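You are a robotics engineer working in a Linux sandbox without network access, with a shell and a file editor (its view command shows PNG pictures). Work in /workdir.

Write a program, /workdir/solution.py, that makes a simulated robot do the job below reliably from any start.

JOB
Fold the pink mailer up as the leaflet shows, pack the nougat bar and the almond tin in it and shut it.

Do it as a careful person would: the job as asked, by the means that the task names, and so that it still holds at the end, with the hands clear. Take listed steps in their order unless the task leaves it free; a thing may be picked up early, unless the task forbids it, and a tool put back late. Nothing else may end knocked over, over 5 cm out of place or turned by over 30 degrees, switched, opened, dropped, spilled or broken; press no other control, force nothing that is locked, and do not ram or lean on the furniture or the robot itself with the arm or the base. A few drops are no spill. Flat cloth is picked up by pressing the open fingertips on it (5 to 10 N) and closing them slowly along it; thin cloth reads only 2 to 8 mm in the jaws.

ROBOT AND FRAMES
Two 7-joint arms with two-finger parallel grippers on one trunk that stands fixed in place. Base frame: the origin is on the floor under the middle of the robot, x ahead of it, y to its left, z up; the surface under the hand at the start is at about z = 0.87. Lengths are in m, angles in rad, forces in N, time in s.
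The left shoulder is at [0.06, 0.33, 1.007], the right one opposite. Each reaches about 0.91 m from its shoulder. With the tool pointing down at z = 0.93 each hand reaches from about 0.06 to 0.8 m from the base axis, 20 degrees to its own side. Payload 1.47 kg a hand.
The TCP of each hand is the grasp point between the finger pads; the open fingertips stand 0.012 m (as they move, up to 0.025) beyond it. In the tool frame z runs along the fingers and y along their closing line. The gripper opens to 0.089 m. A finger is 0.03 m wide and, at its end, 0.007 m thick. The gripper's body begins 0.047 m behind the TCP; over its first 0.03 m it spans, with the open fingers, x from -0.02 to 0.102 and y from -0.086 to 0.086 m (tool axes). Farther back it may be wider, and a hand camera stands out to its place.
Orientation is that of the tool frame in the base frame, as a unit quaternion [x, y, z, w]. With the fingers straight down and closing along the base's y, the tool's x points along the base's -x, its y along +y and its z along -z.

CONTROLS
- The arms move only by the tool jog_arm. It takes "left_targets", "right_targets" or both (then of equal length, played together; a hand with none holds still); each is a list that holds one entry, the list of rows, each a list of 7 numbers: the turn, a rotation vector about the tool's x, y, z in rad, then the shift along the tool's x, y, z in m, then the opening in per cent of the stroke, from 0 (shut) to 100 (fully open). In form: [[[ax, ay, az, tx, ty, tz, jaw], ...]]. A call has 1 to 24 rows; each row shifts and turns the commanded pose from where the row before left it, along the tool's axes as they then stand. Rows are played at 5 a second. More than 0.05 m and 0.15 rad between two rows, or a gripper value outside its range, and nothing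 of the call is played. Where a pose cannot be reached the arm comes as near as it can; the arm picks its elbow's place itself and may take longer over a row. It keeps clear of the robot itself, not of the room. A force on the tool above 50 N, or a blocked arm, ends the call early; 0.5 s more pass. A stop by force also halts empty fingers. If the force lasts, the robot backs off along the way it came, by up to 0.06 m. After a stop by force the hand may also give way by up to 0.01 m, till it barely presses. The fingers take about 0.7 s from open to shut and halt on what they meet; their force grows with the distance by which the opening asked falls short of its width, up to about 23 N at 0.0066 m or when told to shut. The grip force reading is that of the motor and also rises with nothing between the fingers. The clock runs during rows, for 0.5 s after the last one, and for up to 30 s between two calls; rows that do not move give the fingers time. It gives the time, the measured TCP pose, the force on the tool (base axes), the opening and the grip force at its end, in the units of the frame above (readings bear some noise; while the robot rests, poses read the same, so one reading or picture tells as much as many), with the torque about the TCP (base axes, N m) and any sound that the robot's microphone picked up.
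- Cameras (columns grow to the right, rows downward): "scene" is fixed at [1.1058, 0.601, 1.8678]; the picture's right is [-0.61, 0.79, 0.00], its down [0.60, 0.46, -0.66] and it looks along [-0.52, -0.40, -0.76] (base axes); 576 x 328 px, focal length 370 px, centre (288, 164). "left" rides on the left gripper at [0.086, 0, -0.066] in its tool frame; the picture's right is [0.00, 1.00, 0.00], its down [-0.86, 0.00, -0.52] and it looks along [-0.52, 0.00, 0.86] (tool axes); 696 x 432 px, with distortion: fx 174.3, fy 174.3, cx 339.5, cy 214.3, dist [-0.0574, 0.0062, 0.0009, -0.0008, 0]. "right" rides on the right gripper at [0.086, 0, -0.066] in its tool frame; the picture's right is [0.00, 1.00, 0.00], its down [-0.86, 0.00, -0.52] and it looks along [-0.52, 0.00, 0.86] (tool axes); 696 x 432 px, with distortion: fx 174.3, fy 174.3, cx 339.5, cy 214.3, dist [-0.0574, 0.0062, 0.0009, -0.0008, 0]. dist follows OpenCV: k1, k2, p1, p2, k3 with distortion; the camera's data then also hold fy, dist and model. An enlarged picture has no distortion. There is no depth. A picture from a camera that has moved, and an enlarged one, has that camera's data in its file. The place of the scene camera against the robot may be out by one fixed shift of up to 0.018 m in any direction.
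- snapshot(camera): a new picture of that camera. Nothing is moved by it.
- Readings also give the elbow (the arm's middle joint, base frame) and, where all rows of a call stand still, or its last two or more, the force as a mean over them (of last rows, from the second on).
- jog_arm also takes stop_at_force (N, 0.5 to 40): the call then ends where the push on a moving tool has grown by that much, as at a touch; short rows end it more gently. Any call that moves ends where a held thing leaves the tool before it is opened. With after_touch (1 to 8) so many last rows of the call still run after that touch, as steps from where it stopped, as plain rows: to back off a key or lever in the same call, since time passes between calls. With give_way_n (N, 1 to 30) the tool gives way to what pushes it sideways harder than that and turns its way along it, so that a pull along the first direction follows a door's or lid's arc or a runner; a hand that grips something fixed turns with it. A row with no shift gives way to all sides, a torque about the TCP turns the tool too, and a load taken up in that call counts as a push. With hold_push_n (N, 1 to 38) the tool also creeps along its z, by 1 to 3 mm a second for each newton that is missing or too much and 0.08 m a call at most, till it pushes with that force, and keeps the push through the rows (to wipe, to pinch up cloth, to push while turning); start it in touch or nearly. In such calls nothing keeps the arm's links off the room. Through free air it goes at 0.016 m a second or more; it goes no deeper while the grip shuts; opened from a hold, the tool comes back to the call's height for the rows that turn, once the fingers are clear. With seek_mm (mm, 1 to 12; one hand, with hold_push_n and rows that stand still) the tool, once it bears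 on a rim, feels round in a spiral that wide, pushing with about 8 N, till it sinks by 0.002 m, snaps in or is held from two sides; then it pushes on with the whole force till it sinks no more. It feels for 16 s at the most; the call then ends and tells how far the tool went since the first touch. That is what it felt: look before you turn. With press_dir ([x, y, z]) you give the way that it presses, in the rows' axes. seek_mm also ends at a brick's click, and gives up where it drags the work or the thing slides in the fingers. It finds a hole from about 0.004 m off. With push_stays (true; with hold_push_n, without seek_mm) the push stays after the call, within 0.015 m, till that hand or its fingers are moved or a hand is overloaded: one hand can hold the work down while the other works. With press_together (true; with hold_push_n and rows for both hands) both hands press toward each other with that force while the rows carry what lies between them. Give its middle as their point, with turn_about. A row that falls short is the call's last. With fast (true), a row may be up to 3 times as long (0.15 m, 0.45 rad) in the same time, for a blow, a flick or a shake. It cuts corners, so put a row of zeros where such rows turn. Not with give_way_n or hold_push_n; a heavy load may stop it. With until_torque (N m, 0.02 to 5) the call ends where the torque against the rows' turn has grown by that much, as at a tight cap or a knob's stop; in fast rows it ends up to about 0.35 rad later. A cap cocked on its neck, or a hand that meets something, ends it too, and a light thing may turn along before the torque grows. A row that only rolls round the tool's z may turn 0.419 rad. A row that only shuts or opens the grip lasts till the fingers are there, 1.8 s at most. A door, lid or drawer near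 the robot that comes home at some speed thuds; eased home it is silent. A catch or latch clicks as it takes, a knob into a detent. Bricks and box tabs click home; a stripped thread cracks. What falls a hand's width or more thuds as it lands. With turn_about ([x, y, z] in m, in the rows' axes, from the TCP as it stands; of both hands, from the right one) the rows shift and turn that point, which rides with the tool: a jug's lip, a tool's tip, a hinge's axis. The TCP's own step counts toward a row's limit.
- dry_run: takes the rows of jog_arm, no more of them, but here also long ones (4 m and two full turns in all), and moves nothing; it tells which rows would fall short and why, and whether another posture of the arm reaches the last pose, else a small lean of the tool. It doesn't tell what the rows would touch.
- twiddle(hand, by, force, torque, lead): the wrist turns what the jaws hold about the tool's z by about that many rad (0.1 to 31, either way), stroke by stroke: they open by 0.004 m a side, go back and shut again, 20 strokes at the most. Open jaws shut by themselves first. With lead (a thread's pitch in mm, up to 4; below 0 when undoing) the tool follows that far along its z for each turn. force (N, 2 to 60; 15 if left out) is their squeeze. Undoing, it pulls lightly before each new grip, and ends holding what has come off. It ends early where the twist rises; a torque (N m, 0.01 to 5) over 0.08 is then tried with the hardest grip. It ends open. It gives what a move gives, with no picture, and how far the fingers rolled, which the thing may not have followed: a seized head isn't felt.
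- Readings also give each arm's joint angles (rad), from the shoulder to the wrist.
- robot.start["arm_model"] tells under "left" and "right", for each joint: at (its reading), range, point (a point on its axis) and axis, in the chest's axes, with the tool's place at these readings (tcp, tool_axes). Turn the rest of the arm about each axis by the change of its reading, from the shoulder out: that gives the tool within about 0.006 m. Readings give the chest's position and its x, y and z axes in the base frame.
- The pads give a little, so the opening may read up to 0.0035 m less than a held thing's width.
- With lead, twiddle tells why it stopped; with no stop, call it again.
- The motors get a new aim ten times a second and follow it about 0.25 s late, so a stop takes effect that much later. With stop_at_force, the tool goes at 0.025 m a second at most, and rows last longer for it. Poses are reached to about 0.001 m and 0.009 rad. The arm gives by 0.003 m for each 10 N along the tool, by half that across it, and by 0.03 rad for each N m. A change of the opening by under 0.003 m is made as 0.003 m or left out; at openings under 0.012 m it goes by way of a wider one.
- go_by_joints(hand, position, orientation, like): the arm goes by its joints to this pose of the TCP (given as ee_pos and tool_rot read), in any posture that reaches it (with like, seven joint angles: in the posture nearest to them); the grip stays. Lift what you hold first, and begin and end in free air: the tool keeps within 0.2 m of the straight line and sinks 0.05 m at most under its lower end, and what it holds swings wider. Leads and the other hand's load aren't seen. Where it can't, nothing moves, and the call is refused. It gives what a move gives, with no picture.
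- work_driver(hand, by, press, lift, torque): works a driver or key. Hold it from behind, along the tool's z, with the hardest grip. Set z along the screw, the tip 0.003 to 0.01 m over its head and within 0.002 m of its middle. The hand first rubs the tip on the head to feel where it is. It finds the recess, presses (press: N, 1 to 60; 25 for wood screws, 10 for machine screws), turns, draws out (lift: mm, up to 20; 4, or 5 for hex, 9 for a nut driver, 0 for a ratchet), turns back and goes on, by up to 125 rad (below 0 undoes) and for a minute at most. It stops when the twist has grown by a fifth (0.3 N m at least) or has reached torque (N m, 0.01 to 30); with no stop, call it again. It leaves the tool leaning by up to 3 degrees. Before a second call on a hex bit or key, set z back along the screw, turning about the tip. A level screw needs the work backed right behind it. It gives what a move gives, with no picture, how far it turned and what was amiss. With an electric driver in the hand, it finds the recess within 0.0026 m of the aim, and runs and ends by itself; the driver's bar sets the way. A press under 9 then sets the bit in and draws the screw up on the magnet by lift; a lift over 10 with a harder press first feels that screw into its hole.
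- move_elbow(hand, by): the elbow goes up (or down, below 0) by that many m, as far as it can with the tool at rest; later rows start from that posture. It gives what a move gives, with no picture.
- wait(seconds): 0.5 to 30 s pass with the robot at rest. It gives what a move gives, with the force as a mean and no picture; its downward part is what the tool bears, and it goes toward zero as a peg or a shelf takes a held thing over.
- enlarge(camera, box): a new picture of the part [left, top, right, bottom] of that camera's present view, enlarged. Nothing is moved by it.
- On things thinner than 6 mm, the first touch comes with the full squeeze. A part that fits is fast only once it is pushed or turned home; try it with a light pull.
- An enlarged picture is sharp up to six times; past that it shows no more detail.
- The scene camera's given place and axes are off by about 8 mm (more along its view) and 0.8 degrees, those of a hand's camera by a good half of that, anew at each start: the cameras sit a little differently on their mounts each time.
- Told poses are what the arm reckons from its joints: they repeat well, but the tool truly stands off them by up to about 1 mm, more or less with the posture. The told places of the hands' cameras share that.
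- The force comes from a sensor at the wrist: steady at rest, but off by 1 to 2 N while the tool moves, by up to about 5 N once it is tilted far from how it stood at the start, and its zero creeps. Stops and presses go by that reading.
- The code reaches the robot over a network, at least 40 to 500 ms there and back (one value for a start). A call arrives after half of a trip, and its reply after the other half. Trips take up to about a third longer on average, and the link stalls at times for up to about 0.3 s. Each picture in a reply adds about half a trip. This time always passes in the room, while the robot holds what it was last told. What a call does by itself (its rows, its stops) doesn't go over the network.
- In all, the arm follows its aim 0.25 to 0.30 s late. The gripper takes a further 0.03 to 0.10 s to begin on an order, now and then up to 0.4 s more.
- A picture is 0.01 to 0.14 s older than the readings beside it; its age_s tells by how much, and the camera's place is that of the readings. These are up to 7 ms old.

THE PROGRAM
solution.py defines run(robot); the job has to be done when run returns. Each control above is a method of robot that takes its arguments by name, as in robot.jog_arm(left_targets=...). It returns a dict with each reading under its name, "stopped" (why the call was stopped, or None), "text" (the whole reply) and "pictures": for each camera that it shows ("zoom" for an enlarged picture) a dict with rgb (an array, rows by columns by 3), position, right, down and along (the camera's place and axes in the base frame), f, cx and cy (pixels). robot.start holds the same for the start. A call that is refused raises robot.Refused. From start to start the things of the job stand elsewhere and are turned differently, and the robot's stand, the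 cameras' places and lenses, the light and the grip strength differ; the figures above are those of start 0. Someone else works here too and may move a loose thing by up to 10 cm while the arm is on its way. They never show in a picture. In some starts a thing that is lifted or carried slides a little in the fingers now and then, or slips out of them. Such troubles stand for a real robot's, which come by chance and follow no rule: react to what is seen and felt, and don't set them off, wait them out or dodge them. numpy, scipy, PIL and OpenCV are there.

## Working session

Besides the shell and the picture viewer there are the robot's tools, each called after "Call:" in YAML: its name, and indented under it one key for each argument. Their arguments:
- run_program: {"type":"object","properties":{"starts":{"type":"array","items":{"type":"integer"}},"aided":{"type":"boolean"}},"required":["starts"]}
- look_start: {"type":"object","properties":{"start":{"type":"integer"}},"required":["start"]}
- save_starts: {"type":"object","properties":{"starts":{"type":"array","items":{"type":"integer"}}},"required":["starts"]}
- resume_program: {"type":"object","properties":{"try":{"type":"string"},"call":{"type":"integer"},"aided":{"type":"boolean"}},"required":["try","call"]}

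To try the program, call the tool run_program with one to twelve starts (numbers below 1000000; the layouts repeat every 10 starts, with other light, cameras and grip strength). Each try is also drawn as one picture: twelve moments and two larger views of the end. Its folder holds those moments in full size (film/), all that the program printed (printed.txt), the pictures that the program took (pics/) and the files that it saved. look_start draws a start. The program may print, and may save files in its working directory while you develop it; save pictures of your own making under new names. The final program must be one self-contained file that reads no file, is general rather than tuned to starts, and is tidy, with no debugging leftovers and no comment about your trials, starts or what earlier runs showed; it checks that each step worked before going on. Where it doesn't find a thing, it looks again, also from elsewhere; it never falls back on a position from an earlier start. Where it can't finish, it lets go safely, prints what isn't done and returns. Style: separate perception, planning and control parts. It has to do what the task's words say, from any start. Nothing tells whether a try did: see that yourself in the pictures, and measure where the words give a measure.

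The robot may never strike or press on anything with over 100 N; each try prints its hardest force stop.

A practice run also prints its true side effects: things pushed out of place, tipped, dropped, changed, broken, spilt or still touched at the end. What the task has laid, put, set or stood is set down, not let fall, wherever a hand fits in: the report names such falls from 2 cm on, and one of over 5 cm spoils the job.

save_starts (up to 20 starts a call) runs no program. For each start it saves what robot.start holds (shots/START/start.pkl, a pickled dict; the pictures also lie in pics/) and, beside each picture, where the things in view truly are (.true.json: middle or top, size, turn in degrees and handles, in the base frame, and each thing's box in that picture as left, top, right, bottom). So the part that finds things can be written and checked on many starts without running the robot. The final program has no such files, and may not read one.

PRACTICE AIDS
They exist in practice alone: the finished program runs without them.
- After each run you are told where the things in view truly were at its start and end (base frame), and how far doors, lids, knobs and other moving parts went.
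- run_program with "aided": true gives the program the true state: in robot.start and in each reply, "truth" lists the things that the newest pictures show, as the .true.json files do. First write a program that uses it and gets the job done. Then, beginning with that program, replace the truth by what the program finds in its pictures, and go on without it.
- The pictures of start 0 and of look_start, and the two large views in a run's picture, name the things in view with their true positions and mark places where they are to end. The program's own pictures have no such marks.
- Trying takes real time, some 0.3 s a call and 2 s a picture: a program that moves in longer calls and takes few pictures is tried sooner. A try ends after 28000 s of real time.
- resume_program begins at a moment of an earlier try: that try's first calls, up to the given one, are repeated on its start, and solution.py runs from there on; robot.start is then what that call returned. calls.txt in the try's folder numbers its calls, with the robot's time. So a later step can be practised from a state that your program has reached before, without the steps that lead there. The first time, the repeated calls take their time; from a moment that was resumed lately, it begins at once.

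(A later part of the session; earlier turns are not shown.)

```bash
cd /workdir/dev; cat ctl.py plan.py
```

```text
# ----------------------------------------------------------------------------------------
# Control: moving the hands
# ----------------------------------------------------------------------------------------

ROW_S = 0.2
MAX_ROWS = 24
STAY = (None, None, None)


class Trouble(Exception):
    """A step did not go as it should."""


class Slipped(Trouble):
    """What was between the fingers has left them."""


class Hands:
    """Plays tool paths on the robot and keeps track of what each hand was last told."""

    def __init__(self, robot):
        self.robot = robot
        self.reading = robot.start
        self.clicks = 0
        self.models = {hand: ArmModel(robot.start, hand) for hand in HANDS}
        self.aim = {hand: self.pose(hand) for hand in HANDS}
        self.jaw = {hand: min(STROKE, self.opening(hand)) for hand in HANDS}

    def pose(self, hand):
        return (np.array(self.reading[hand + '_ee_pos'], float),
                Rotation.from_quat(self.reading[hand + '_tool_rot']).as_matrix())

    def opening(self, hand):
        return self.reading[hand + '_opening'] / MM

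    def joints(self, hand):
        return np.array(self.reading[hand + '_joint angles'], float)

    def force(self, hand):
        return np.array(self.reading.get(hand + '_mean force', self.reading[hand + '_ft_force']), float)

    def rest(self, seconds=0.5):
        self.reading = self.robot.wait(seconds=seconds)

    def take_bearings(self, hand):
        """Go on from where the hand truly is."""
        self.aim[hand] = self.pose(hand)

    def ease_off(self, hand, offset):
        """Leaves a contact by `offset` (mm, base axes) and takes fresh bearings in free air."""
        self.move(hand, [self.shifted(hand, offset)], speed=0.06, dwell=1)
        self.take_bearings(hand)

    def spaced(self, hand, path, speed, spin):
        """One waypoint for each row along `path`, a list of (position, attitude, opening) in
        which None stands for "as before"."""
        marks = [(*self.aim[hand], self.jaw[hand])]
        for waypoint in path:
            position, attitude, jaw = marks[-1]
            goal, goal_attitude, goal_jaw = (old if new is None else new for old, new in zip(marks[-1], waypoint))
            swing, twist = swing_of(attitude), twist_of(attitude)
            more_swing = swing_of(goal_attitude) - swing
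            more_twist = self.roll_between(hand, (position, attitude), (goal, goal_attitude))
            count = int(np.ceil(max(1.0, np.linalg.norm(goal - position) / (speed * ROW_S),
                                    (np.linalg.norm(more_swing) + abs(more_twist)) / (spin * ROW_S)) - 1e-6))
            for part in np.arange(1, count + 1) / count:
                turned = from_rotvec(swing + more_swing * part) @ tool_attitude(np.degrees(twist + more_twist * part))
                marks.append((position + (goal - position) * part, turned, jaw + (goal_jaw - jaw) * part))
        return marks[1:]

    def rows(self, hand, marks):
        rows = []
        for (position, attitude, *_), (goal, goal_attitude, jaw) in zip([self.aim[hand]] + marks, marks):
            row = *rotvec(attitude.T @ goal_attitude), *(attitude.T @ (goal - position)), np.clip(100.0 * jaw / STROKE, 0.0, 100.0)
            rows.append([float(value) if abs(value) > 1e-9 else 0.0 for value in row])
        return rows

    @staticmethod
    def roll_between(hand, first, second):
        """The roll from one pose to another that does not wind the last joint past its stop."""
        short = wrap(twist_of(second[1]) - twist_of(first[1]))
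        if abs(short) < 0.6:
            return short

        def unwound(position, attitude):
            offset = position - 0.25 * attitude[:, 2] - SHOULDER[hand]
            bearing = np.arctan2(offset[1], offset[0])
            return bearing + wrap(twist_of(attitude) - bearing)

        return unwound(*second) - unwound(*first)

    def move(self, hand, path, speed=0.2, spin=0.7, dwell=0, **options):
        """Moves one hand along a path; tells whether a touch that was asked for ended it."""
        return self.move_together({hand: path}, speed, spin, dwell, **options)

    def move_together(self, paths, speed=0.2, spin=0.7, dwell=0, carrying=False, **options):
        """Fingers that touch card on both sides count for the robot as holding it, so its
        report of a lost grip is heeded only while `carrying`."""
        restarts = 0
        paths = {hand: list(path) + [STAY] * dwell for hand, path in paths.items()}
        while any(paths.values()):
            paths = {hand: self.spaced(hand, path or [STAY], speed, spin) for hand, path in paths.items()}
            length = max(map(len, paths.values()))
            paths = {hand: marks + marks[-1:] * (length - len(marks)) for hand, marks in paths.items()}
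            played = length // -(-length // MAX_ROWS)
            stopped = self.play({hand: marks[:played] for hand, marks in paths.items()}, options)
            if stopped and 'changed by as much' in stopped:
                return True
            if stopped and 'left the tool' not in stopped:
                raise Trouble(stopped)
            if stopped:
                restarts += 1
                if carrying or restarts > 6:
                    raise Slipped(stopped)
                row = re.search(r'row (\d+)', stopped)
                played = int(row.group(1)) - 1 if row else played - 1
            paths = {hand: marks[played:] for hand, marks in paths.items()}
        return False

    def play(self, paths, options):
        """One call to the arms; gives the reason why it was stopped, or None."""
        targets = {hand + '_targets': [self.rows(hand, marks)] for hand, marks in paths.items()}
        self.reading = self.robot.jog_arm(**targets, **options)
        stopped, text = self.reading['stopped'], self.reading['text']
        self.clicks += sum(line.count('click') for line in text.splitlines() if line.startswith('heard'))
        if 'out of reach' in text:
            stopped = 'a pose was out of reach'
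        for hand, marks in paths.items():
            self.aim[hand], self.jaw[hand] = marks[-1][:2], marks[-1][2]
            if stopped or 'hold_push_n' in options:
                self.take_bearings(hand)
        return stopped

    def push(self, hand, path, direction, newtons, **options):
        """Moves along a path while pushing toward `direction` (base axes) with a steady force."""
        way = self.aim[hand][1].T @ unit(direction)
        return self.move(hand, path, hold_push_n=float(newtons), press_dir=[float(v) for v in way], **options)

    def shifted(self, hand, offset):
        """A waypoint `offset` (mm, base axes) from the hand's aim."""
        return self.aim[hand][0] + np.asarray(offset, float) * MM, None, None

    def untwist(self, hand):
        """Brings the arm back to its plain posture, from wherever leaning the tool has swung it."""
        position, attitude = self.aim[hand]
        plain = self.models[hand].posture(position, attitude)
        if plain is not None and np.abs(plain - self.joints(hand)).max() > 0.6:
            self.reading = self.robot.go_by_joints(
                hand=hand, position=position.tolist(), like=plain.tolist(),
                orientation=Rotation.from_matrix(attitude).as_quat().tolist())
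            self.take_bearings(hand)


# ----------------------------------------------------------------------------------------
# Planning: where the fingers go. A waypoint is (TCP, attitude, opening); those planned
# here are in the blank's frame and in millimetres.
# ----------------------------------------------------------------------------------------

ALONG, LIDWARD = np.array([1.0, 0.0, 0.0]), np.array([0.0, 1.0, 0.0])
WALLS = {'front': -1.0, 'back': 1.0}
CREASE_S = 6.0
TIP_CORNERS = np.array([(x * width, y * thick, -back) for x in (-1, 1) for y in (-1, 1)
                        for width, thick, back in ((16.0, 6.5, 0.0), (8.0, 13.5, 8.0))])


def stance(point, attitude, opening, finger=None):
    """The waypoint that has the middle between the fingertips at `point`; with `finger`, a
    direction, the tip of the pad on that side instead."""
    offset = np.array([0.0, 0.0, tip_length(opening)])
    if finger is not None:
        offset[1] = np.sign(attitude[:, 1] @ finger) * opening / 2.0
    return np.asarray(point, float) - attitude @ offset, attitude, opening


def against(point, normal, attitude):
    """The shut fingertips just touching a surface, their middle over `point`."""
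    return stance(point - (TIP_CORNERS @ attitude.T @ normal).min() * normal, attitude, 0.0)


def touching(point, normal, attitude):
    """The shut fingertips just touching a surface, their foremost corner at `point`."""
    corners = TIP_CORNERS @ attitude.T
    depth = corners @ normal
    foremost = np.average(corners, 0, np.exp((depth.min() - depth) / 1.5))
    return stance(point - foremost + (foremost @ normal - depth.min()) * normal, attitude, 0.0)


def moved(waypoint, offset):
    return waypoint[0] + offset, *waypoint[1:]


def on_panel(name, angles, flat_point):
    """Where a point of the flat blank lies once its panel is folded."""
    rot, shift = fold(angles)[name]
    return rot @ np.asarray(flat_point, float) + shift


def behind(name, angles, flat_point, attitude, gap=0.0):
    """The shut fingertips `gap` off a point of a panel's outer face."""
    normal = -fold(angles)[name][0][:, 2]
    return against(on_panel(name, angles, [*flat_point, -gap]), normal, attitude)


def pushed_to(name, angles, tcp, attitude):
    """The angle to which shut fingertips at this pose have pushed a panel from behind."""
    panel = PANELS[name]
    rot, shift = fold(angles)[panel.parent]
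    corners = (stance(np.zeros(3), attitude, 0.0)[0] * -1.0 + tcp + TIP_CORNERS @ attitude.T - shift) @ rot - panel.pivot
    out, up = corners @ panel.out, corners[:, 2]
    return np.degrees(np.max(np.arctan2(up, out) + np.arcsin(CARD / 2.0 / np.hypot(out, up))))


def steps(first, last, size):
    """Values from `first` (left out) to `last`, no more than `size` apart."""
    return np.linspace(first, last, int(np.ceil(abs(last - first) / size)) + 1)[1:]


def between(first, last, turn_by, part):
    return Pose(*(first.origin + (last.origin - first.origin) * part), first.yaw + turn_by * part)


# --- sliding the flat blank under a fingertip of each hand

DRAG_MIDDLE, DRAG_RADIUS = 30.0 * LIDWARD, 125.0
SHIFT_FOLLOWS, TURN_FOLLOWS = 0.85, 0.62
MAX_SHIFT, MAX_TURN = 0.17, np.radians(100.0)


def reaching(hand, places):
    """A tool attitude (base frame) that reaches all these places on the table."""
    offsets = np.array(places) - SHOULDER[hand]
    bearing = np.degrees(np.arctan2(offsets[:, 1].mean(), offsets[:, 0].mean()))
    lean = np.clip((np.linalg.norm(offsets[:, :2], axis=1).max() - 0.65) * 170.0, 0.0, 22.0)
    return tool_attitude(bearing, lean, bearing + 180.0)


def plan_stroke(blank, goal):
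    """Each hand's track (base frame) for one stroke toward `goal`. The blank follows the fingers
    only in part. It is first brought to the goal's place, where it has room, and turned there."""
    middle = blank.point(DRAG_MIDDLE + CARD * UP)
    shift = (goal.point(DRAG_MIDDLE + CARD * UP) - middle) / SHIFT_FOLLOWS
    distance = np.linalg.norm(shift)
    shift *= min(1.0, MAX_SHIFT / max(distance, MM))
    middle = middle - shift * (1.0 - SHIFT_FOLLOWS) / 2.0
    turn_by = np.clip(wrap(goal.yaw - blank.yaw) / TURN_FOLLOWS, -MAX_TURN, MAX_TURN) if distance < 0.06 else 0.0
    parts = np.linspace(0.0, 1.0, 2 + int(abs(turn_by) / 0.09))
    return {hand: [middle + shift * part + DRAG_RADIUS * MM * heading(side + np.degrees(turn_by) * (part - 0.5)) for part in parts]
            for hand, side in (('left', 90.0), ('right', -90.0))}


def drag_stance(place, attitude, height):
    """The waypoint (base frame) with the shut fingertips `height` over a place."""
    tcp, _, opening = against(place / MM + height * UP, UP, attitude)
    return tcp * MM, attitude, opening


def viewpoint(hand, target, roll):
    """The waypoint (base frame) from which a hand's camera, rolled by so much, looks down on `target`."""
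    bearing = np.degrees(np.arctan2(*(target - SHOULDER[hand])[1::-1]))
    attitude = tool_attitude(bearing + roll, 18.0, bearing + 180.0)
    return target - attitude @ [0.03, 0.0, 0.33], attitude, None


# --- the long walls: each is pried off the table by the free edge of its last panel

WORK_X = -32.0
FREE_EDGE = {'front': ('front', -LID_Y), 'back': ('tuck', TUCK_TIP)}


def floor_stance(wall):
    """Holding the floor down, out of the way of this wall."""
    away = -90.0 * WALLS[wall]
    return against(np.array([WORK_X, -15.0 * WALLS[wall], CARD]), UP, tool_attitude(away, 20.0, away))


def lid_stance():
    """Holding the flat lid down while the tuck flap is pried up."""
    return against(np.array([WORK_X, 160.0, CARD]), UP, tool_attitude(-120.0, 25.0, -65.0))


def from_wall(wall, lean):
    return tool_attitude(180.0, lean, 90.0 * WALLS[wall])


def pry_stance(wall, angle, gap=0.0):
    """The face of one pad on the free edge, whose panel is raised by `angle`."""
    name, edge = FREE_EDGE[wall]
    point = on_panel(name, {name: angle}, [WORK_X, edge + gap * WALLS[wall], 0.0])
    return stance(point, from_wall(wall, 5.0), 50.0, WALLS[wall] * LIDWARD)


def scoop_stance(wall, angle, overlap):
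    """One pad as a ramp under the free edge, `overlap` in from it."""
    point = on_panel(wall, {wall: angle}, [WORK_X, FREE_EDGE[wall][1] - overlap * WALLS[wall], 0.0])
    point[2] = max(point[2], 6.0)
    return stance(point, from_wall(wall, 38.0), 44.0, WALLS[wall] * LIDWARD)


def wall_stance(wall, angle, radius, lean=48.0, gap=0.0):
    """The shut fingertips behind a long wall, `radius` from its crease."""
    return behind(wall, {wall: angle}, (WORK_X, WALLS[wall] * (HALF_Y + radius)), from_wall(wall, lean), gap)


# --- the front wall as a handle

HANDLE_X = 52.0


def handle_stance(side, opening):
    """Astride the upright front wall, at the end that leaves this side of the box free."""
    return stance([-SIDES[side] * HANDLE_X, -HALF_Y, 32.0], tool_attitude(90.0 + 90.0 * SIDES[side]), opening)


def tilted(waypoint, side, angle):
    """A waypoint that rides with the blank as this side is raised about the far side's edge."""
    pivot, rot = -SIDES[side] * SIDE_TIP * ALONG, turn(-SIDES[side] * LIDWARD, np.radians(angle))
    return pivot + rot @ (waypoint[0] - pivot), rot @ waypoint[1], waypoint[2]


# --- ears and side walls


def from_side(side, lean, azimuth=0.0, twist=0.0):
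    """A tool that comes from this side of the box, its camera to the front; `azimuth` swings its
    top toward the lid, and `twist` its camera toward the box."""
    toward = azimuth if side == 'right' else 180.0 - azimuth
    return tool_attitude(-90.0 - twist * SIDES[side], lean, toward)


def ear_stance(side, wall, walls, angle, gap=0.0):
    """The shut fingertips behind an ear. The back ear is first reached under the lid's wing."""
    name = f'{side} {wall} ear'
    part = np.interp(angle, (25.0, 105.0), (0.0, 1.0))
    first, last = ((24.0, 12.0, 0.0),) * 2 if wall == 'front' else ((50.0, 5.0, 50.0), (24.0, -12.0, 5.0))
    point = SIDES[side] * (EAR_X + 39.0), WALLS[wall] * (HALF_Y + 30.0)
    return behind(name, {**walls, name: angle}, point, from_side(side, *np.average([first, last], 0, [1.0 - part, part])), gap)


def chain_stance(side, angle):
    """The shut fingertips under the whole side piece, which is raised by `angle`."""
    name = side + ' outer'
    attitude = from_side(side, np.interp(angle, (30.0, 90.0), (45.0, 33.0)), 0.0, np.interp(angle, (30.0, 90.0), (45.0, 5.0)))
    return behind(name, {name: angle}, (SIDES[side] * (HALF_X + np.interp(angle, (20.0, 60.0), (118.0, 112.0))), -15.0), attitude)


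def roll_stance(side, x, z, lean, opening):
    """Astride the side wall, with the tip of the inner pad at (x, z)."""
    return stance([SIDES[side] * x, 0.0, z], from_side(side, lean), opening, -SIDES[side] * ALONG)


ROLL_X, RIM = 84.85, 65.5
ROLL_OVER = ((98.0, 114.0, 32.0, 20.0), (82.0, 116.0, 29.0, 38.0), (65.0, 111.0, 26.0, 54.0), (50.0, 100.0, 22.0, 64.0),
             (39.0, 85.0, 18.0, 64.0), (34.0, 68.0, 15.0, 61.0))
ROLL_IN = ((37.0, 51.0, 12.0, 56.0), (46.5, 37.5, 8.0, 45.0), (58.5, 30.0, 3.0, 32.0), (68.0, 28.5, -2.0, 22.5))


def nudge_stance(side, lean_of_lid):
    """Behind a lid wing, as if the lid stood on an upright back wall and leant back by so much."""
    return behind(side + ' wing', {'back': 90.0, 'lid': -lean_of_lid}, (SIDES[side] * 116.0, 185.0), from_side(side, 50.0, 5.0, 50.0))


def astride_roll(side, height, opening, lean=0.0):
    return stance([SIDES[side] * ROLL_X, 0.0, height], from_side(side, lean), opening)


def roll_top_stance(side):
    return stance([SIDES[side] * (ROLL_X - 1.0), 0.0, RIM], from_side(side, 0.0), 0.0)


# --- the lid's wings

TRAY = {'front': 90.0, 'back': 89.0,
        **{f'{side} {part}': 90.0 for side in SIDES for part in ('outer', 'top', 'inner', 'front ear', 'back ear')}}
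LID_GIVE = {0.0: 6.0, 35.0: 18.0, 100.0: 16.0, 135.0: 5.0, 156.0: -5.0}
WING_TOOL = {30.0: (58.0, 38.0, 40.0), 80.0: (48.0, 15.0, 40.0), 125.0: (33.0, -10.0, 5.0)}


def wing_stance(side, lid, angle, gap=0.0):
    """A corner of the shut fingertips behind a wing, low down where it has little lever on the lid.
    The lid, at rest at the angle `lid`, still gives way to the push."""
    name = side + ' wing'
    attitude = from_side(side, *[np.interp(angle, list(WING_TOOL), column) for column in zip(*WING_TOOL.values())])
    angles = {**TRAY, 'lid': lid + (0.0 if gap else np.interp(angle, list(LID_GIVE), list(LID_GIVE.values()))), name: angle}
    point = on_panel(name, angles, [SIDES[side] * (WING_X + 28.0), LID_Y + 24.0, -gap])
    return touching(point, -fold(angles)[name][0][:, 2], attitude)


# --- packing: the bar goes along the front wall, the tin behind it

GRIP_HEIGHT = 5.0
BAR_SET_Y, BAR_Y, TIN_Y = -3.0, -29.0, 22.0


def grip_stance(opening, height=0.0):
    """Astride an item, in the frame of the spot where it lies."""
    return stance([0.0, 0.0, GRIP_HEIGHT + height], tool_attitude(0.0), opening)


def drawing_stance(inner_y, height=0.0):
    """One pad just outside the front wall, the other inside the box at `inner_y`."""
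    outer_y = -HALF_Y - 4.0
    return stance([0.0, (inner_y + outer_y) / 2.0, CARD + 8.0 + height], tool_attitude(180.0), inner_y - outer_y)


# --- the tuck flap and the lid

LID_X = -28.0
LID_LENGTH = TUCK_Y - LID_Y
PIN_LEAN = 14.0


def pin_stance():
    """Both open fingertips on the outer edge of the right side wall, clear of the lid."""
    attitude = tool_attitude(0.0, PIN_LEAN, 0.0)
    return stance(np.array([HALF_X + CARD / 2.0, 0.0, RIM]) + 11.5 * attitude[:, 0], attitude, 60.0)


def from_front(lean):
    return tool_attitude(180.0, lean, -90.0)


def tuck_stance(lid, tuck, opening, depth=28.0):
    """Astride the tuck flap, with the fingertips `depth` in from its free edge."""
    point = on_panel('tuck', {**TRAY, 'lid': lid, 'tuck': tuck}, [LID_X, TUCK_TIP - depth, CARD / 2.0])
    return stance(point, from_front(TRAY['back'] - 90.0 + lid + tuck), opening)


def lid_point(lid, inset):
    return on_panel('lid', {**TRAY, 'lid': lid}, [LID_X, TUCK_Y - inset, 0.0])


def closing_stance(lid, inset, lean, opening):
    """The back finger on the lid, `inset` from the tuck flap's crease."""
    return stance(lid_point(lid, inset), from_front(lean), opening, LIDWARD)


def tucking_stance(lid, tuck):
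    """The back finger on the lid and the front one holding the tuck flap bent in."""
    chord = lid_point(lid, 36.0) - on_panel('tuck', {**TRAY, 'lid': lid, 'tuck': tuck}, [LID_X, TUCK_Y + 35.0, 0.0])
    return closing_stance(lid, 36.0, np.degrees(np.arctan2(chord[2], chord[1])), np.linalg.norm(chord))


def swinging_stance(lid):
    """The shut fingertips behind the lid, near the tuck flap's crease."""
    return behind('lid', {**TRAY, 'lid': lid}, (LID_X, TUCK_Y - 22.0), from_front(np.interp(lid, (-30.0, 20.0), (-22.0, -42.0))))


def straddling_stance(lid):
    """The back finger on the lid and the front one well over the tuck flap."""
    return closing_stance(lid, np.interp(lid, (0.0, 45.0), (28.0, 36.0)), np.interp(lid, (10.0, 45.0), (-46.0, -18.0)), 86.0)


TUCKING = ((45.0, 66.0), (46.0, 78.0), (47.0, 90.0), (49.0, 103.0), (52.0, 116.0))
ENTERING = ((56.0, 117.0), (60.0, 116.0), (63.0, 115.0), (66.0, 112.0))
```

```bash
cd /workdir/dev; cat job.py
```

```text
# ----------------------------------------------------------------------------------------
# The job
# ----------------------------------------------------------------------------------------

WALL_STATION = Pose(0.49, -0.14, TABLE_Z, np.radians(-172.0))
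SIDE_STATION = {'right': Pose(0.53, -0.05, TABLE_Z, np.radians(-115.0)),
                'left': Pose(0.48, -0.07, TABLE_Z, np.radians(100.0))}
BAR_PARKING = Pose(0.64, -0.54, TABLE_Z, np.radians(-20.0))
LOOKOUT = {'left': (np.array([0.38, 0.14, 1.19]), tool_attitude(0.0, 30.0, 180.0)),
           'right': (np.array([0.43, -0.38, 1.16]), tool_attitude(0.0, 30.0, 180.0))}
OVER_LEAFLET = 1.21
OTHER = {'left': 'right', 'right': 'left'}
WALL_HAND = {'front': 'left', 'back': 'right'}


class Job:
    def __init__(self, robot):
        self.hands = Hands(robot)
        self.eyes = Eyes(robot, self.hands)
        self.box = None
        self.angles = {}
        self.handle = None

    def placed(self, path, frame=None):
        frame = frame or self.box
        return [(frame.point(tcp), frame.axes @ attitude, opening) for tcp, attitude, opening in path]

    def move(self, hand, path, **options):
        return self.hands.move(hand, self.placed(path), **options)

    def hover(self, hand, path):
        """Comes to rest in free air, and takes bearings there."""
        self.move(hand, path, dwell=1)
        self.hands.take_bearings(hand)

    def step_away(self, hand, offset, **options):
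        self.hands.move(hand, [self.hands.shifted(hand, self.box.axes @ offset)], **options)

    def local(self, position, attitude):
        return self.box.local(position), self.box.axes.T @ attitude

    def get_ready(self):
        """The left hand may stand over the leaflet, so the hands come to their places high up."""
        for hand in HANDS:
            position, _ = self.hands.aim[hand]
            goal, attitude = LOOKOUT[hand]
            high = max(position[2], OVER_LEAFLET)
            self.hands.move(hand, [(np.array([*position[:2], high]), None, None), (np.array([*goal[:2], high]), attitude, 0.0)])
        self.withdraw(*HANDS)

    def withdraw(self, *hands):
        paths = {}
        for hand in hands:
            position, _ = self.hands.aim[hand]
            ceiling = np.interp(np.linalg.norm((position - SHOULDER[hand])[:2]), (0.55, 0.70), (1.15, 1.02))
            above = np.array([*position[:2], max(position[2], min(ceiling, position[2] + 0.12))])
            paths[hand] = [(above, None, None), (*LOOKOUT[hand], None)]
        self.hands.move_together(paths, dwell=1)
        for hand in hands:
            self.hands.take_bearings(hand)
            self.hands.untwist(hand)

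    def look(self, *creases, hands=HANDS):
        pass

    # --- the flat blank

    def slide_blank(self, goal):
        for _ in range(14):
            if np.linalg.norm(self.box.origin - goal.origin) < 0.012 and abs(wrap(self.box.yaw - goal.yaw)) < 0.07:
                return
            tracks = plan_stroke(self.box, goal)
            attitudes = {hand: reaching(hand, tracks[hand]) for hand in HANDS}

            def both(part, height):
                return {hand: [drag_stance(place, attitudes[hand], height) for place in tracks[hand][part]] for hand in HANDS}

            self.hands.move_together(both(slice(1), 110.0))
            self.hands.move_together(both(slice(1), 12.0), dwell=1)
            self.hands.move_together(both(slice(1), -7.0), speed=0.035); self.note('left', 'on'); self.note('right', 'on')
            self.hands.move_together(both(slice(1, None), -7.0), speed=0.06, dwell=1); self.note('left', 'slid'); self.note('right', 'slid')
            self.withdraw(*HANDS)
            self.look()
        raise Trouble('the blank does not follow the fingers')

    def calibrate(self):
        views = []
        for hand in HANDS:
            views.append(self.eyes.photograph(hand, outline_points(self.box, {})))
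            for roll in (-75.0, 75.0):
                self.hands.move(hand, [viewpoint(hand, self.box.point(DRAG_MIDDLE), roll)], spin=0.74, dwell=2)
                views.append(self.eyes.photograph(hand, outline_points(self.box, {})))
            self.withdraw(hand)
        self.keep('calibrate', views)

    # --- the long walls

    def hold_down(self, hand, contact):
        self.hover(hand, [moved(contact, 90.0 * UP), moved(contact, 30.0 * UP)])
        self.move(hand, [moved(contact, 8.0 * UP)], speed=0.1)
        self.move(hand, [moved(contact, -5.0 * UP)], stop_at_force=5)
        self.hands.push(hand, [STAY], -UP, 32.0, dwell=6, push_stays=True); self.note(hand, 'press')

    def pry(self, wall):
        hand, start, side = WALL_HAND[wall], pry_stance(wall, 0.0, 8.0), WALLS[wall] * LIDWARD
        self.hover(hand, [moved(start, 80.0 * UP), moved(start, 30.0 * UP)])
        self.move(hand, [moved(start, 8.0 * UP)], speed=0.1)
        self.move(hand, [moved(start, -6.0 * UP)], stop_at_force=4)
        inward = self.box.axes @ -side
        self.hands.push(hand, [self.hands.shifted(hand, -0.5 * UP)], inward, 14.0, dwell=11); self.note(hand, 'edge', side)
        slip = self.hands.aim[hand][0] - self.box.point(pry_stance(wall, 0.0)[0])
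        arc = self.placed([pry_stance(wall, angle) for angle in steps(0.0, 38.0, 2.0)])
        self.hands.push(hand, [moved(waypoint, slip) for waypoint in arc], inward, 14.0, dwell=4); self.note(hand, 'lifted', side)
        self.hands.ease_off(hand, -25.0 * inward); self.note(hand, 'let', side)
        self.withdraw(hand)

    def scoop(self, wall, path, **options):
        outside = scoop_stance(wall, 0.0, -12.0)
        self.hover(WALL_HAND[wall], [moved(outside, 90.0 * UP), moved(outside, 30.0 * UP)])
        self.move(WALL_HAND[wall], [outside], speed=0.1)
        self.move(WALL_HAND[wall], [scoop_stance(wall, 0.0, 3.0)] + path, **options); self.note(WALL_HAND[wall], 'scooped')

    def overfold_wall(self, wall, begin, end):
        hand, aim = WALL_HAND[wall], end
        self.move(hand, [wall_stance(wall, angle, 46.0) for angle in steps(begin, end, 6.0)], speed=0.06, dwell=4); self.note(hand, 'over')
        for _ in range(3):
            missing = end - pushed_to(wall, {}, *self.local(*self.hands.pose(hand))); self.say('   missing', missing)
            if missing < 1.0:
                break
            aim = min(aim + 1.3 * missing, end + 22.0)
            self.move(hand, [wall_stance(wall, aim, 46.0)], speed=0.02, dwell=4); self.note(hand, 'more')
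        self.hands.rest(CREASE_S); self.note(hand, 'held')
        self.move(hand, [wall_stance(wall, angle, 46.0) for angle in steps(aim, 66.0, 8.0)], speed=0.08); self.note(hand, 'back')
        self.step_away(hand, 40.0 * WALLS[wall] * LIDWARD + 40.0 * UP)
        self.hands.ease_off(OTHER[hand], 90.0 * UP)
        self.withdraw(*HANDS)

    def raise_front_wall(self):
        side = -LIDWARD
        self.hold_down('right', floor_stance('front'))
        self.look(hands=['left'])
        self.pry('front')
        self.look('front', hands=['left'])
        self.scoop('front', [scoop_stance('front', angle, 20.0) for angle in steps(10.0, 70.0, 15.0)], speed=0.05, dwell=14)
        self.step_away('left', 35.0 * side + 25.0 * UP, speed=0.08)
        under = wall_stance('front', 28.0, 50.0)
        self.move('left', [moved(under, 35.0 * side + 30.0 * UP), moved(under, 35.0 * side)], speed=0.08, dwell=1)
        self.move('left', [under], speed=0.06); self.note('left', 'under')
        self.overfold_wall('front', 28.0, 147.0)
        self.look('front', 'right front ear', 'left front ear')

    def raise_back_wall(self):
        side = LIDWARD
        self.hold_down('left', lid_stance())
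        self.look(hands=['right'])
        self.pry('back')
        self.hands.ease_off('left', 90.0 * UP)
        self.hold_down('left', floor_stance('back'))
        self.look('tuck', hands=['right'])
        self.scoop('back', [scoop_stance('back', angle, 22.0) for angle in steps(0.0, 55.0, 5.0)], speed=0.08, dwell=8)
        self.step_away('right', 110.0 * side + 10.0 * UP, speed=0.08)
        under = wall_stance('back', 14.0, 200.0)
        self.move('right', [moved(under, 60.0 * side + 60.0 * UP), moved(under, 60.0 * side)], speed=0.12, dwell=1)
        self.move('right', [under], speed=0.08); self.note('right', 'under')
        self.move('right', [wall_stance('back', angle, 200.0) for angle in steps(14.0, 90.0, 6.0)], speed=0.1)
        self.move('right', [wall_stance('back', 92.0, 46.0)], speed=0.1, dwell=1); self.note('right', 'low')
        self.overfold_wall('back', 92.0, 152.0)
        self.look('back', 'lid', 'tuck', 'right back ear', 'left back ear')

    # --- the left hand turns and holds the box by its front wall

    def take_handle(self, side):
        astride = handle_stance(side, 30.0)
        self.hover('left', [moved(astride, 90.0 * UP)])
        self.move('left', [astride], speed=0.08)
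        self.move('left', [handle_stance(side, opening) for opening in (22.0, 14.0, 8.0, 0.0)], dwell=2); self.note('left', 'handle')
        self.handle = side

    def held(self, opening=0.0):
        """The left hand's waypoint on the handle as it truly lies in the fingers."""
        tcp, attitude = self.local(*self.hands.aim['left'])
        return np.array([*tcp[:2], handle_stance(self.handle, opening)[0][2]]), attitude, opening

    def drop_handle(self):
        astride = self.held(24.0)
        self.move('left', [astride], dwell=2)
        self.move('left', [moved(astride, 100.0 * UP)], speed=0.12)
        self.handle = None

    def carry(self, goal):
        held = self.held()
        bearing = np.arctan2(*(goal.origin - SHOULDER['left'])[1::-1])
        camera = twist_of(self.box.axes @ held[1])
        turn_by = wrap(camera + goal.yaw - self.box.yaw - bearing) - wrap(camera - bearing)
        path = [self.placed([moved(held, 3.0 * UP)], between(self.box, goal, turn_by, part))[0] for part in np.linspace(0.0, 1.0, 13)]
        self.box = goal
        self.hands.move('left', path + self.placed([held]), speed=0.12, dwell=1); self.note('left', 'carried')

    def present(self, side):
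        """Brings this side of the box round to the right hand, and holds the box by its other end."""
        if self.handle is None:
            self.take_handle(OTHER[side] if abs(wrap(self.box.yaw - SIDE_STATION[side].yaw)) > 2.0 else side)
        self.carry(SIDE_STATION[side])
        if self.handle != side:
            self.drop_handle()
            self.withdraw('left')
            self.look('front', 'back', 'lid')
            self.take_handle(side)
        self.look('back', 'lid', hands=['right'])

    # --- ears, side walls and wings

    def fold_ear(self, side, wall):
        walls = {'front': 90.0, 'back': 84.0}
        start = ear_stance(side, wall, walls, 0.0, 48.0 if wall == 'back' else 28.0)
        outside = moved(start, 40.0 * SIDES[side] * ALONG)
        self.hover('right', [moved(outside, 70.0 * UP), outside])
        self.move('right', [start], speed=0.15)
        self.move('right', [ear_stance(side, wall, walls, angle) for angle in steps(-10.0, 162.0, 10.0)], speed=0.06, dwell=2); self.note('right', 'ear')
        self.hands.rest(CREASE_S)
        self.move('right', [ear_stance(side, wall, walls, angle) for angle in steps(162.0, 75.0, 10.0)], speed=0.08); self.note('right', 'off')
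        self.step_away('right', 60.0 * SIDES[side] * ALONG + 60.0 * UP)

    def fold_ears(self, side):
        self.present(side)
        for wall in ('back', 'front'):
            self.fold_ear(side, wall)
        self.withdraw('right')
        self.look('back', 'lid', side + ' front ear', side + ' back ear', hands=['right'])

    def right_back_wall(self, side):
        start = nudge_stance(side, 75.0)
        outside = moved(start, 60.0 * SIDES[side] * ALONG)
        self.move('right', [moved(outside, -90.0 * LIDWARD + 20.0 * UP), outside, start], speed=0.12)
        self.move('right', [nudge_stance(side, lean) for lean in steps(75.0, 14.0, 10.0)], speed=0.08, dwell=6); self.note('right', 'nudged')
        self.move('right', [nudge_stance(side, lean) for lean in steps(14.0, 50.0, 10.0)], speed=0.06)
        self.step_away('right', 70.0 * SIDES[side] * ALONG); self.note('right', 'off')

    def squeeze_roll(self, side):
        """The tabs scrape over the floor on the last stretch; rocking the jaws outward lifts them."""
        for height in (30.0, 24.0, 34.0):
            self.move('right', [astride_roll(side, height, 22.0, -4.0)], speed=0.03)
            for lean in (-1.0, 3.0, 7.0, 11.0):
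                self.move('right', [astride_roll(side, height + 1.0, 0.0, lean)], speed=0.02, spin=0.08, dwell=2); self.note('right', f'rock{lean}')
                if self.hands.opening('right') < 11.5:
                    self.move('right', [astride_roll(side, height + 1.0, 0.0)], spin=0.15)
                    return
        raise Trouble(f'the {side} inner wall does not go in')

    def roll_side(self, side):
        held = self.held()
        self.move('left', [tilted(held, side, 7.5)], speed=0.06)
        under = chain_stance(side, 16.0)
        outside = moved(under, 45.0 * SIDES[side] * ALONG)
        self.hover('right', [moved(outside, 90.0 * UP), outside])
        self.move('right', [under], speed=0.06); self.note('right', 'under')
        self.move('left', [moved(held, -3.0 * UP)], speed=0.05, dwell=2); self.note('left', 'down')
        self.move('right', [chain_stance(side, angle) for angle in steps(16.0, 90.0, 8.0)], speed=0.08); self.note('right', 'raised')
        self.move('right', [roll_stance(side, *entry) for entry in ROLL_OVER], speed=0.04, dwell=4); self.note('right', 'over')
        self.move('right', [roll_stance(side, *entry) for entry in ROLL_IN], speed=0.025); self.note('right', 'in')
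        self.squeeze_roll(side)
        self.hands.push('right', [STAY], -UP, 30.0, dwell=8); self.note('right', 'dragged')
        self.hands.move('right', [(None, None, 30.0)], dwell=4)
        self.hands.ease_off('right', 20.0 * UP)
        top = roll_top_stance(side)
        self.move('right', [astride_roll(side, 85.0, 30.0), moved(top, 20.0 * UP)], speed=0.1, dwell=3)
        self.move('right', [moved(top, 4.0 * UP)], speed=0.05); self.note('right', 'above')
        self.hands.push('right', [STAY], -UP, 28.0, dwell=14); self.note('right', 'pressed')
        self.hands.ease_off('right', 40.0 * UP)
        self.move('left', [held], dwell=1); self.note('right', 'locked')
        self.withdraw('right')
        self.look('back', 'lid', side + ' outer', side + ' top', side + ' inner', hands=['right'])

    def fold_wing(self, side):
        lid = self.angles['lid'] + self.angles['back'] - TRAY['back']
        start = wing_stance(side, lid, 0.0, 15.0)
        outside = moved(start, 50.0 * SIDES[side] * ALONG)
        self.hover('right', [moved(outside, 40.0 * SIDES[side] * ALONG - 50.0 * LIDWARD + 50.0 * UP), outside])
        self.move('right', [start], speed=0.1)
        self.move('right', [wing_stance(side, lid, angle) for angle in steps(-10.0, 156.0, 9.0)], speed=0.05, dwell=1); self.note('right', 'wing')
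        self.hands.rest(CREASE_S)
        self.move('right', [wing_stance(side, lid, angle) for angle in steps(156.0, 70.0, 10.0)], speed=0.08); self.note('right', 'off')
        self.step_away('right', 60.0 * SIDES[side] * ALONG - 20.0 * LIDWARD + 20.0 * UP)
        self.withdraw('right')
        self.look('lid', side + ' wing', hands=['right'])

    # --- the bar and the tin

    def pick(self, item):
        hand = item.hand
        spot = self.find(item)
        self.hands.move(hand, self.placed([grip_stance(item.width + 26.0, 100.0)], spot), dwell=2)
        self.hands.take_bearings(hand)
        spot = self.find(item, spot)
        self.hands.move(hand, self.placed([grip_stance(item.width + 26.0, height) for height in (60.0, 0.0)], spot), speed=0.1)
        self.hands.move(hand, self.placed([grip_stance(item.width + gap) for gap in (8.0, -4.0)], spot), dwell=3); self.note(hand, 'grip')

    def set_down(self, item, spot):
        held = grip_stance(item.width)[:2] + (None,)
        self.hands.move(item.hand, self.placed([moved(held, 8.0 * UP)], spot), speed=0.08, carrying=True)
        self.hands.move(item.hand, self.placed([moved(held, 0.5 * UP)], spot), speed=0.02, dwell=1, carrying=True); self.note(item.hand, 'set')
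        self.hands.move(item.hand, self.placed([grip_stance(item.width + 8.0, 0.5)], spot), dwell=3)
        self.hands.move(item.hand, self.placed([grip_stance(item.width + 8.0, 75.0)], spot), speed=0.08)

    def park_bar(self):
        self.pick(BAR)
        over = self.placed([grip_stance(BAR.width, 20.0)[:2] + (None,)], BAR_PARKING)
        self.hands.move('right', [self.hands.shifted('right', 20.0 * UP)] + over, speed=0.15, dwell=1, carrying=True)
        self.set_down(BAR, BAR_PARKING)
        self.withdraw('right')

    def put_in(self, item, y, camera):
        self.pick(item)
        spot = Pose(*self.box.point([0.0, y, CARD]), self.box.yaw + np.radians(camera))
        over = self.placed([grip_stance(item.width, 85.0)[:2] + (None,)], spot)[0]
        path = [self.hands.shifted(item.hand, 100.0 * UP), moved(over, self.box.axes @ (15.0 * UP - 70.0 * LIDWARD) * MM), over]
        self.hands.move(item.hand, path, speed=0.15, dwell=1, carrying=True)
        self.hands.take_bearings(item.hand)
        self.keep('over ' + item.name, [self.eyes.photograph(item.hand, self.box.point([[-110.0, -80.0, 0.0], [110.0, 80.0, 0.0], [110.0, -80.0, 100.0], [-110.0, 80.0, 100.0]]))])
        self.set_down(item, spot)

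    def pack_bar(self):
        self.put_in(BAR, BAR_SET_Y, 180.0)
        wide, narrow = BAR_SET_Y + BAR.width / 2.0 + 8.0, BAR_Y + BAR.width / 2.0
        self.move('right', [drawing_stance(wide, 70.0)], dwell=2)
        self.move('right', [drawing_stance(wide)], speed=0.06)
        self.move('right', [drawing_stance(y) for y in steps(wide, narrow, 4.0)], dwell=2); self.note('right', 'drawn')
        self.move('right', [drawing_stance(narrow + 6.0)], dwell=1)
        self.move('right', [drawing_stance(narrow + 6.0, 90.0)], speed=0.08)
        self.keep('bar in', [self.eyes.photograph('right', outline_points(self.box, {**self.angles, 'lid': 90.0, 'tuck': 90.0}))])
        self.withdraw('right')
        self.look('lid')

    def pack_tin(self):
        self.put_in(TIN, TIN_Y, -90.0)
        self.keep('tin in', [self.eyes.photograph('left', outline_points(self.box, {**self.angles, 'lid': 90.0, 'tuck': 90.0}))])
        self.withdraw('left')
        self.look('lid')

    # --- the lid

    def pin(self):
        contact = pin_stance()
        inward = -np.cos(np.radians(11.0)) * UP - np.sin(np.radians(11.0)) * ALONG
        self.hover('left', [moved(contact, -70.0 * inward - 40.0 * LIDWARD), moved(contact, -25.0 * inward)])
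        self.move('left', [moved(contact, -3.0 * inward)], speed=0.05)
        self.hands.push('left', [STAY], self.box.axes @ inward, 22.0, dwell=10, push_stays=True); self.note('left', 'pinned')

    def crease_tuck(self):
        lid, tuck = self.angles['lid'] + self.angles['back'] - TRAY['back'], self.angles['tuck']
        self.hover('right', [moved(tuck_stance(lid, tuck, 60.0, -30.0), -100.0 * ALONG), tuck_stance(lid, tuck, 60.0, -30.0)])
        self.move('right', [tuck_stance(lid, tuck, 60.0)], speed=0.08)
        self.move('right', [tuck_stance(lid, tuck, opening) for opening in (45.0, 30.0, 16.0, 0.0)], dwell=3); self.note('right', 'pinch')
        self.move('right', [tuck_stance(np.interp(angle, (tuck, 116.0), (lid, -62.0)), angle, 0.0) for angle in steps(tuck, 116.0, 8.0)], speed=0.06, dwell=1); self.note('right', 'creased')
        self.hands.rest(CREASE_S)
        self.move('right', [tuck_stance(np.interp(angle, (68.0, 116.0), (-40.0, -62.0)), angle, 0.0) for angle in steps(116.0, 68.0, 8.0)], speed=0.06)
        self.move('right', [tuck_stance(-40.0, 68.0, 50.0)], dwell=3)
        self.move('right', [tuck_stance(-40.0, 68.0, 50.0, -25.0)], speed=0.08); self.note('right', 'free')
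        self.withdraw('right')
        self.look('lid', 'tuck', hands=['right'])

    def swing_lid(self):
        start = swinging_stance(-56.0)
        self.hover('right', [moved(start, 70.0 * UP - 70.0 * ALONG), moved(start, 70.0 * UP)])
        self.move('right', [start], speed=0.1); self.note('right', 'behind')
        self.move('right', [swinging_stance(angle) for angle in steps(-56.0, 58.0, 8.0)], speed=0.08, dwell=1); self.note('right', 'swung')
        self.hands.rest(CREASE_S)
        self.move('right', [swinging_stance(angle) for angle in steps(58.0, 8.0, 8.0)], speed=0.08, dwell=1); self.note('right', 'back')

    def tuck_in(self):
        self.move('right', [straddling_stance(0.0)], speed=0.06, dwell=2)
        self.move('right', [straddling_stance(angle) for angle in steps(0.0, 45.0, 8.0)], speed=0.06, dwell=1); self.note('right', 'astride')
        self.move('right', [tucking_stance(*angles) for angles in TUCKING], speed=0.025, spin=0.25, dwell=1); self.note('right', 'tucking')
        self.move('right', [tucking_stance(*angles) for angles in ENTERING], speed=0.025, spin=0.25, dwell=1); self.note('right', 'entered')
        self.move('right', [closing_stance(66.0, 36.0, 15.0, 52.0), closing_stance(66.0, 36.0, 0.0, 64.0)], speed=0.03, dwell=1); self.note('right', 'let')
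        self.move('right', [closing_stance(angle, 36.0, 0.0, 64.0) for angle in (74.0, 82.0, 88.0, 95.0)], speed=0.03, dwell=6); self.note('right', 'down')
        self.hands.ease_off('right', 60.0 * UP)

    def shut(self):
        self.pin()
        self.look('lid', 'tuck', hands=['right'])
        self.crease_tuck()
        self.swing_lid()
        self.tuck_in()
        self.hands.ease_off('left', 60.0 * UP)
        self.withdraw(*HANDS)
        self.hands.rest(3.0)
        self.look('lid', 'tuck')

    def work(self):
        self.get_ready()
        self.survey()
        self.park_bar()
        self.look()
        self.slide_blank(WALL_STATION)
        self.calibrate()
        self.say('== front'); self.raise_front_wall()
        self.say('== back'); self.raise_back_wall()
        self.say('== ears r'); self.fold_ears('right')
        self.say('== ears l'); self.fold_ears('left')
        self.right_back_wall('left')
        self.say('== roll l'); self.roll_side('left')
        self.say('== roll r'); self.present('right'); self.roll_side('right')
        self.say('== wing r'); self.fold_wing('right')
        self.say('== wing l'); self.present('left'); self.fold_wing('left')
        self.drop_handle(); self.withdraw('left'); self.look('lid')
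        self.say('== pack'); self.pack_bar(); self.pack_tin(); self.items()
        self.say('== shut'); self.shut()
```

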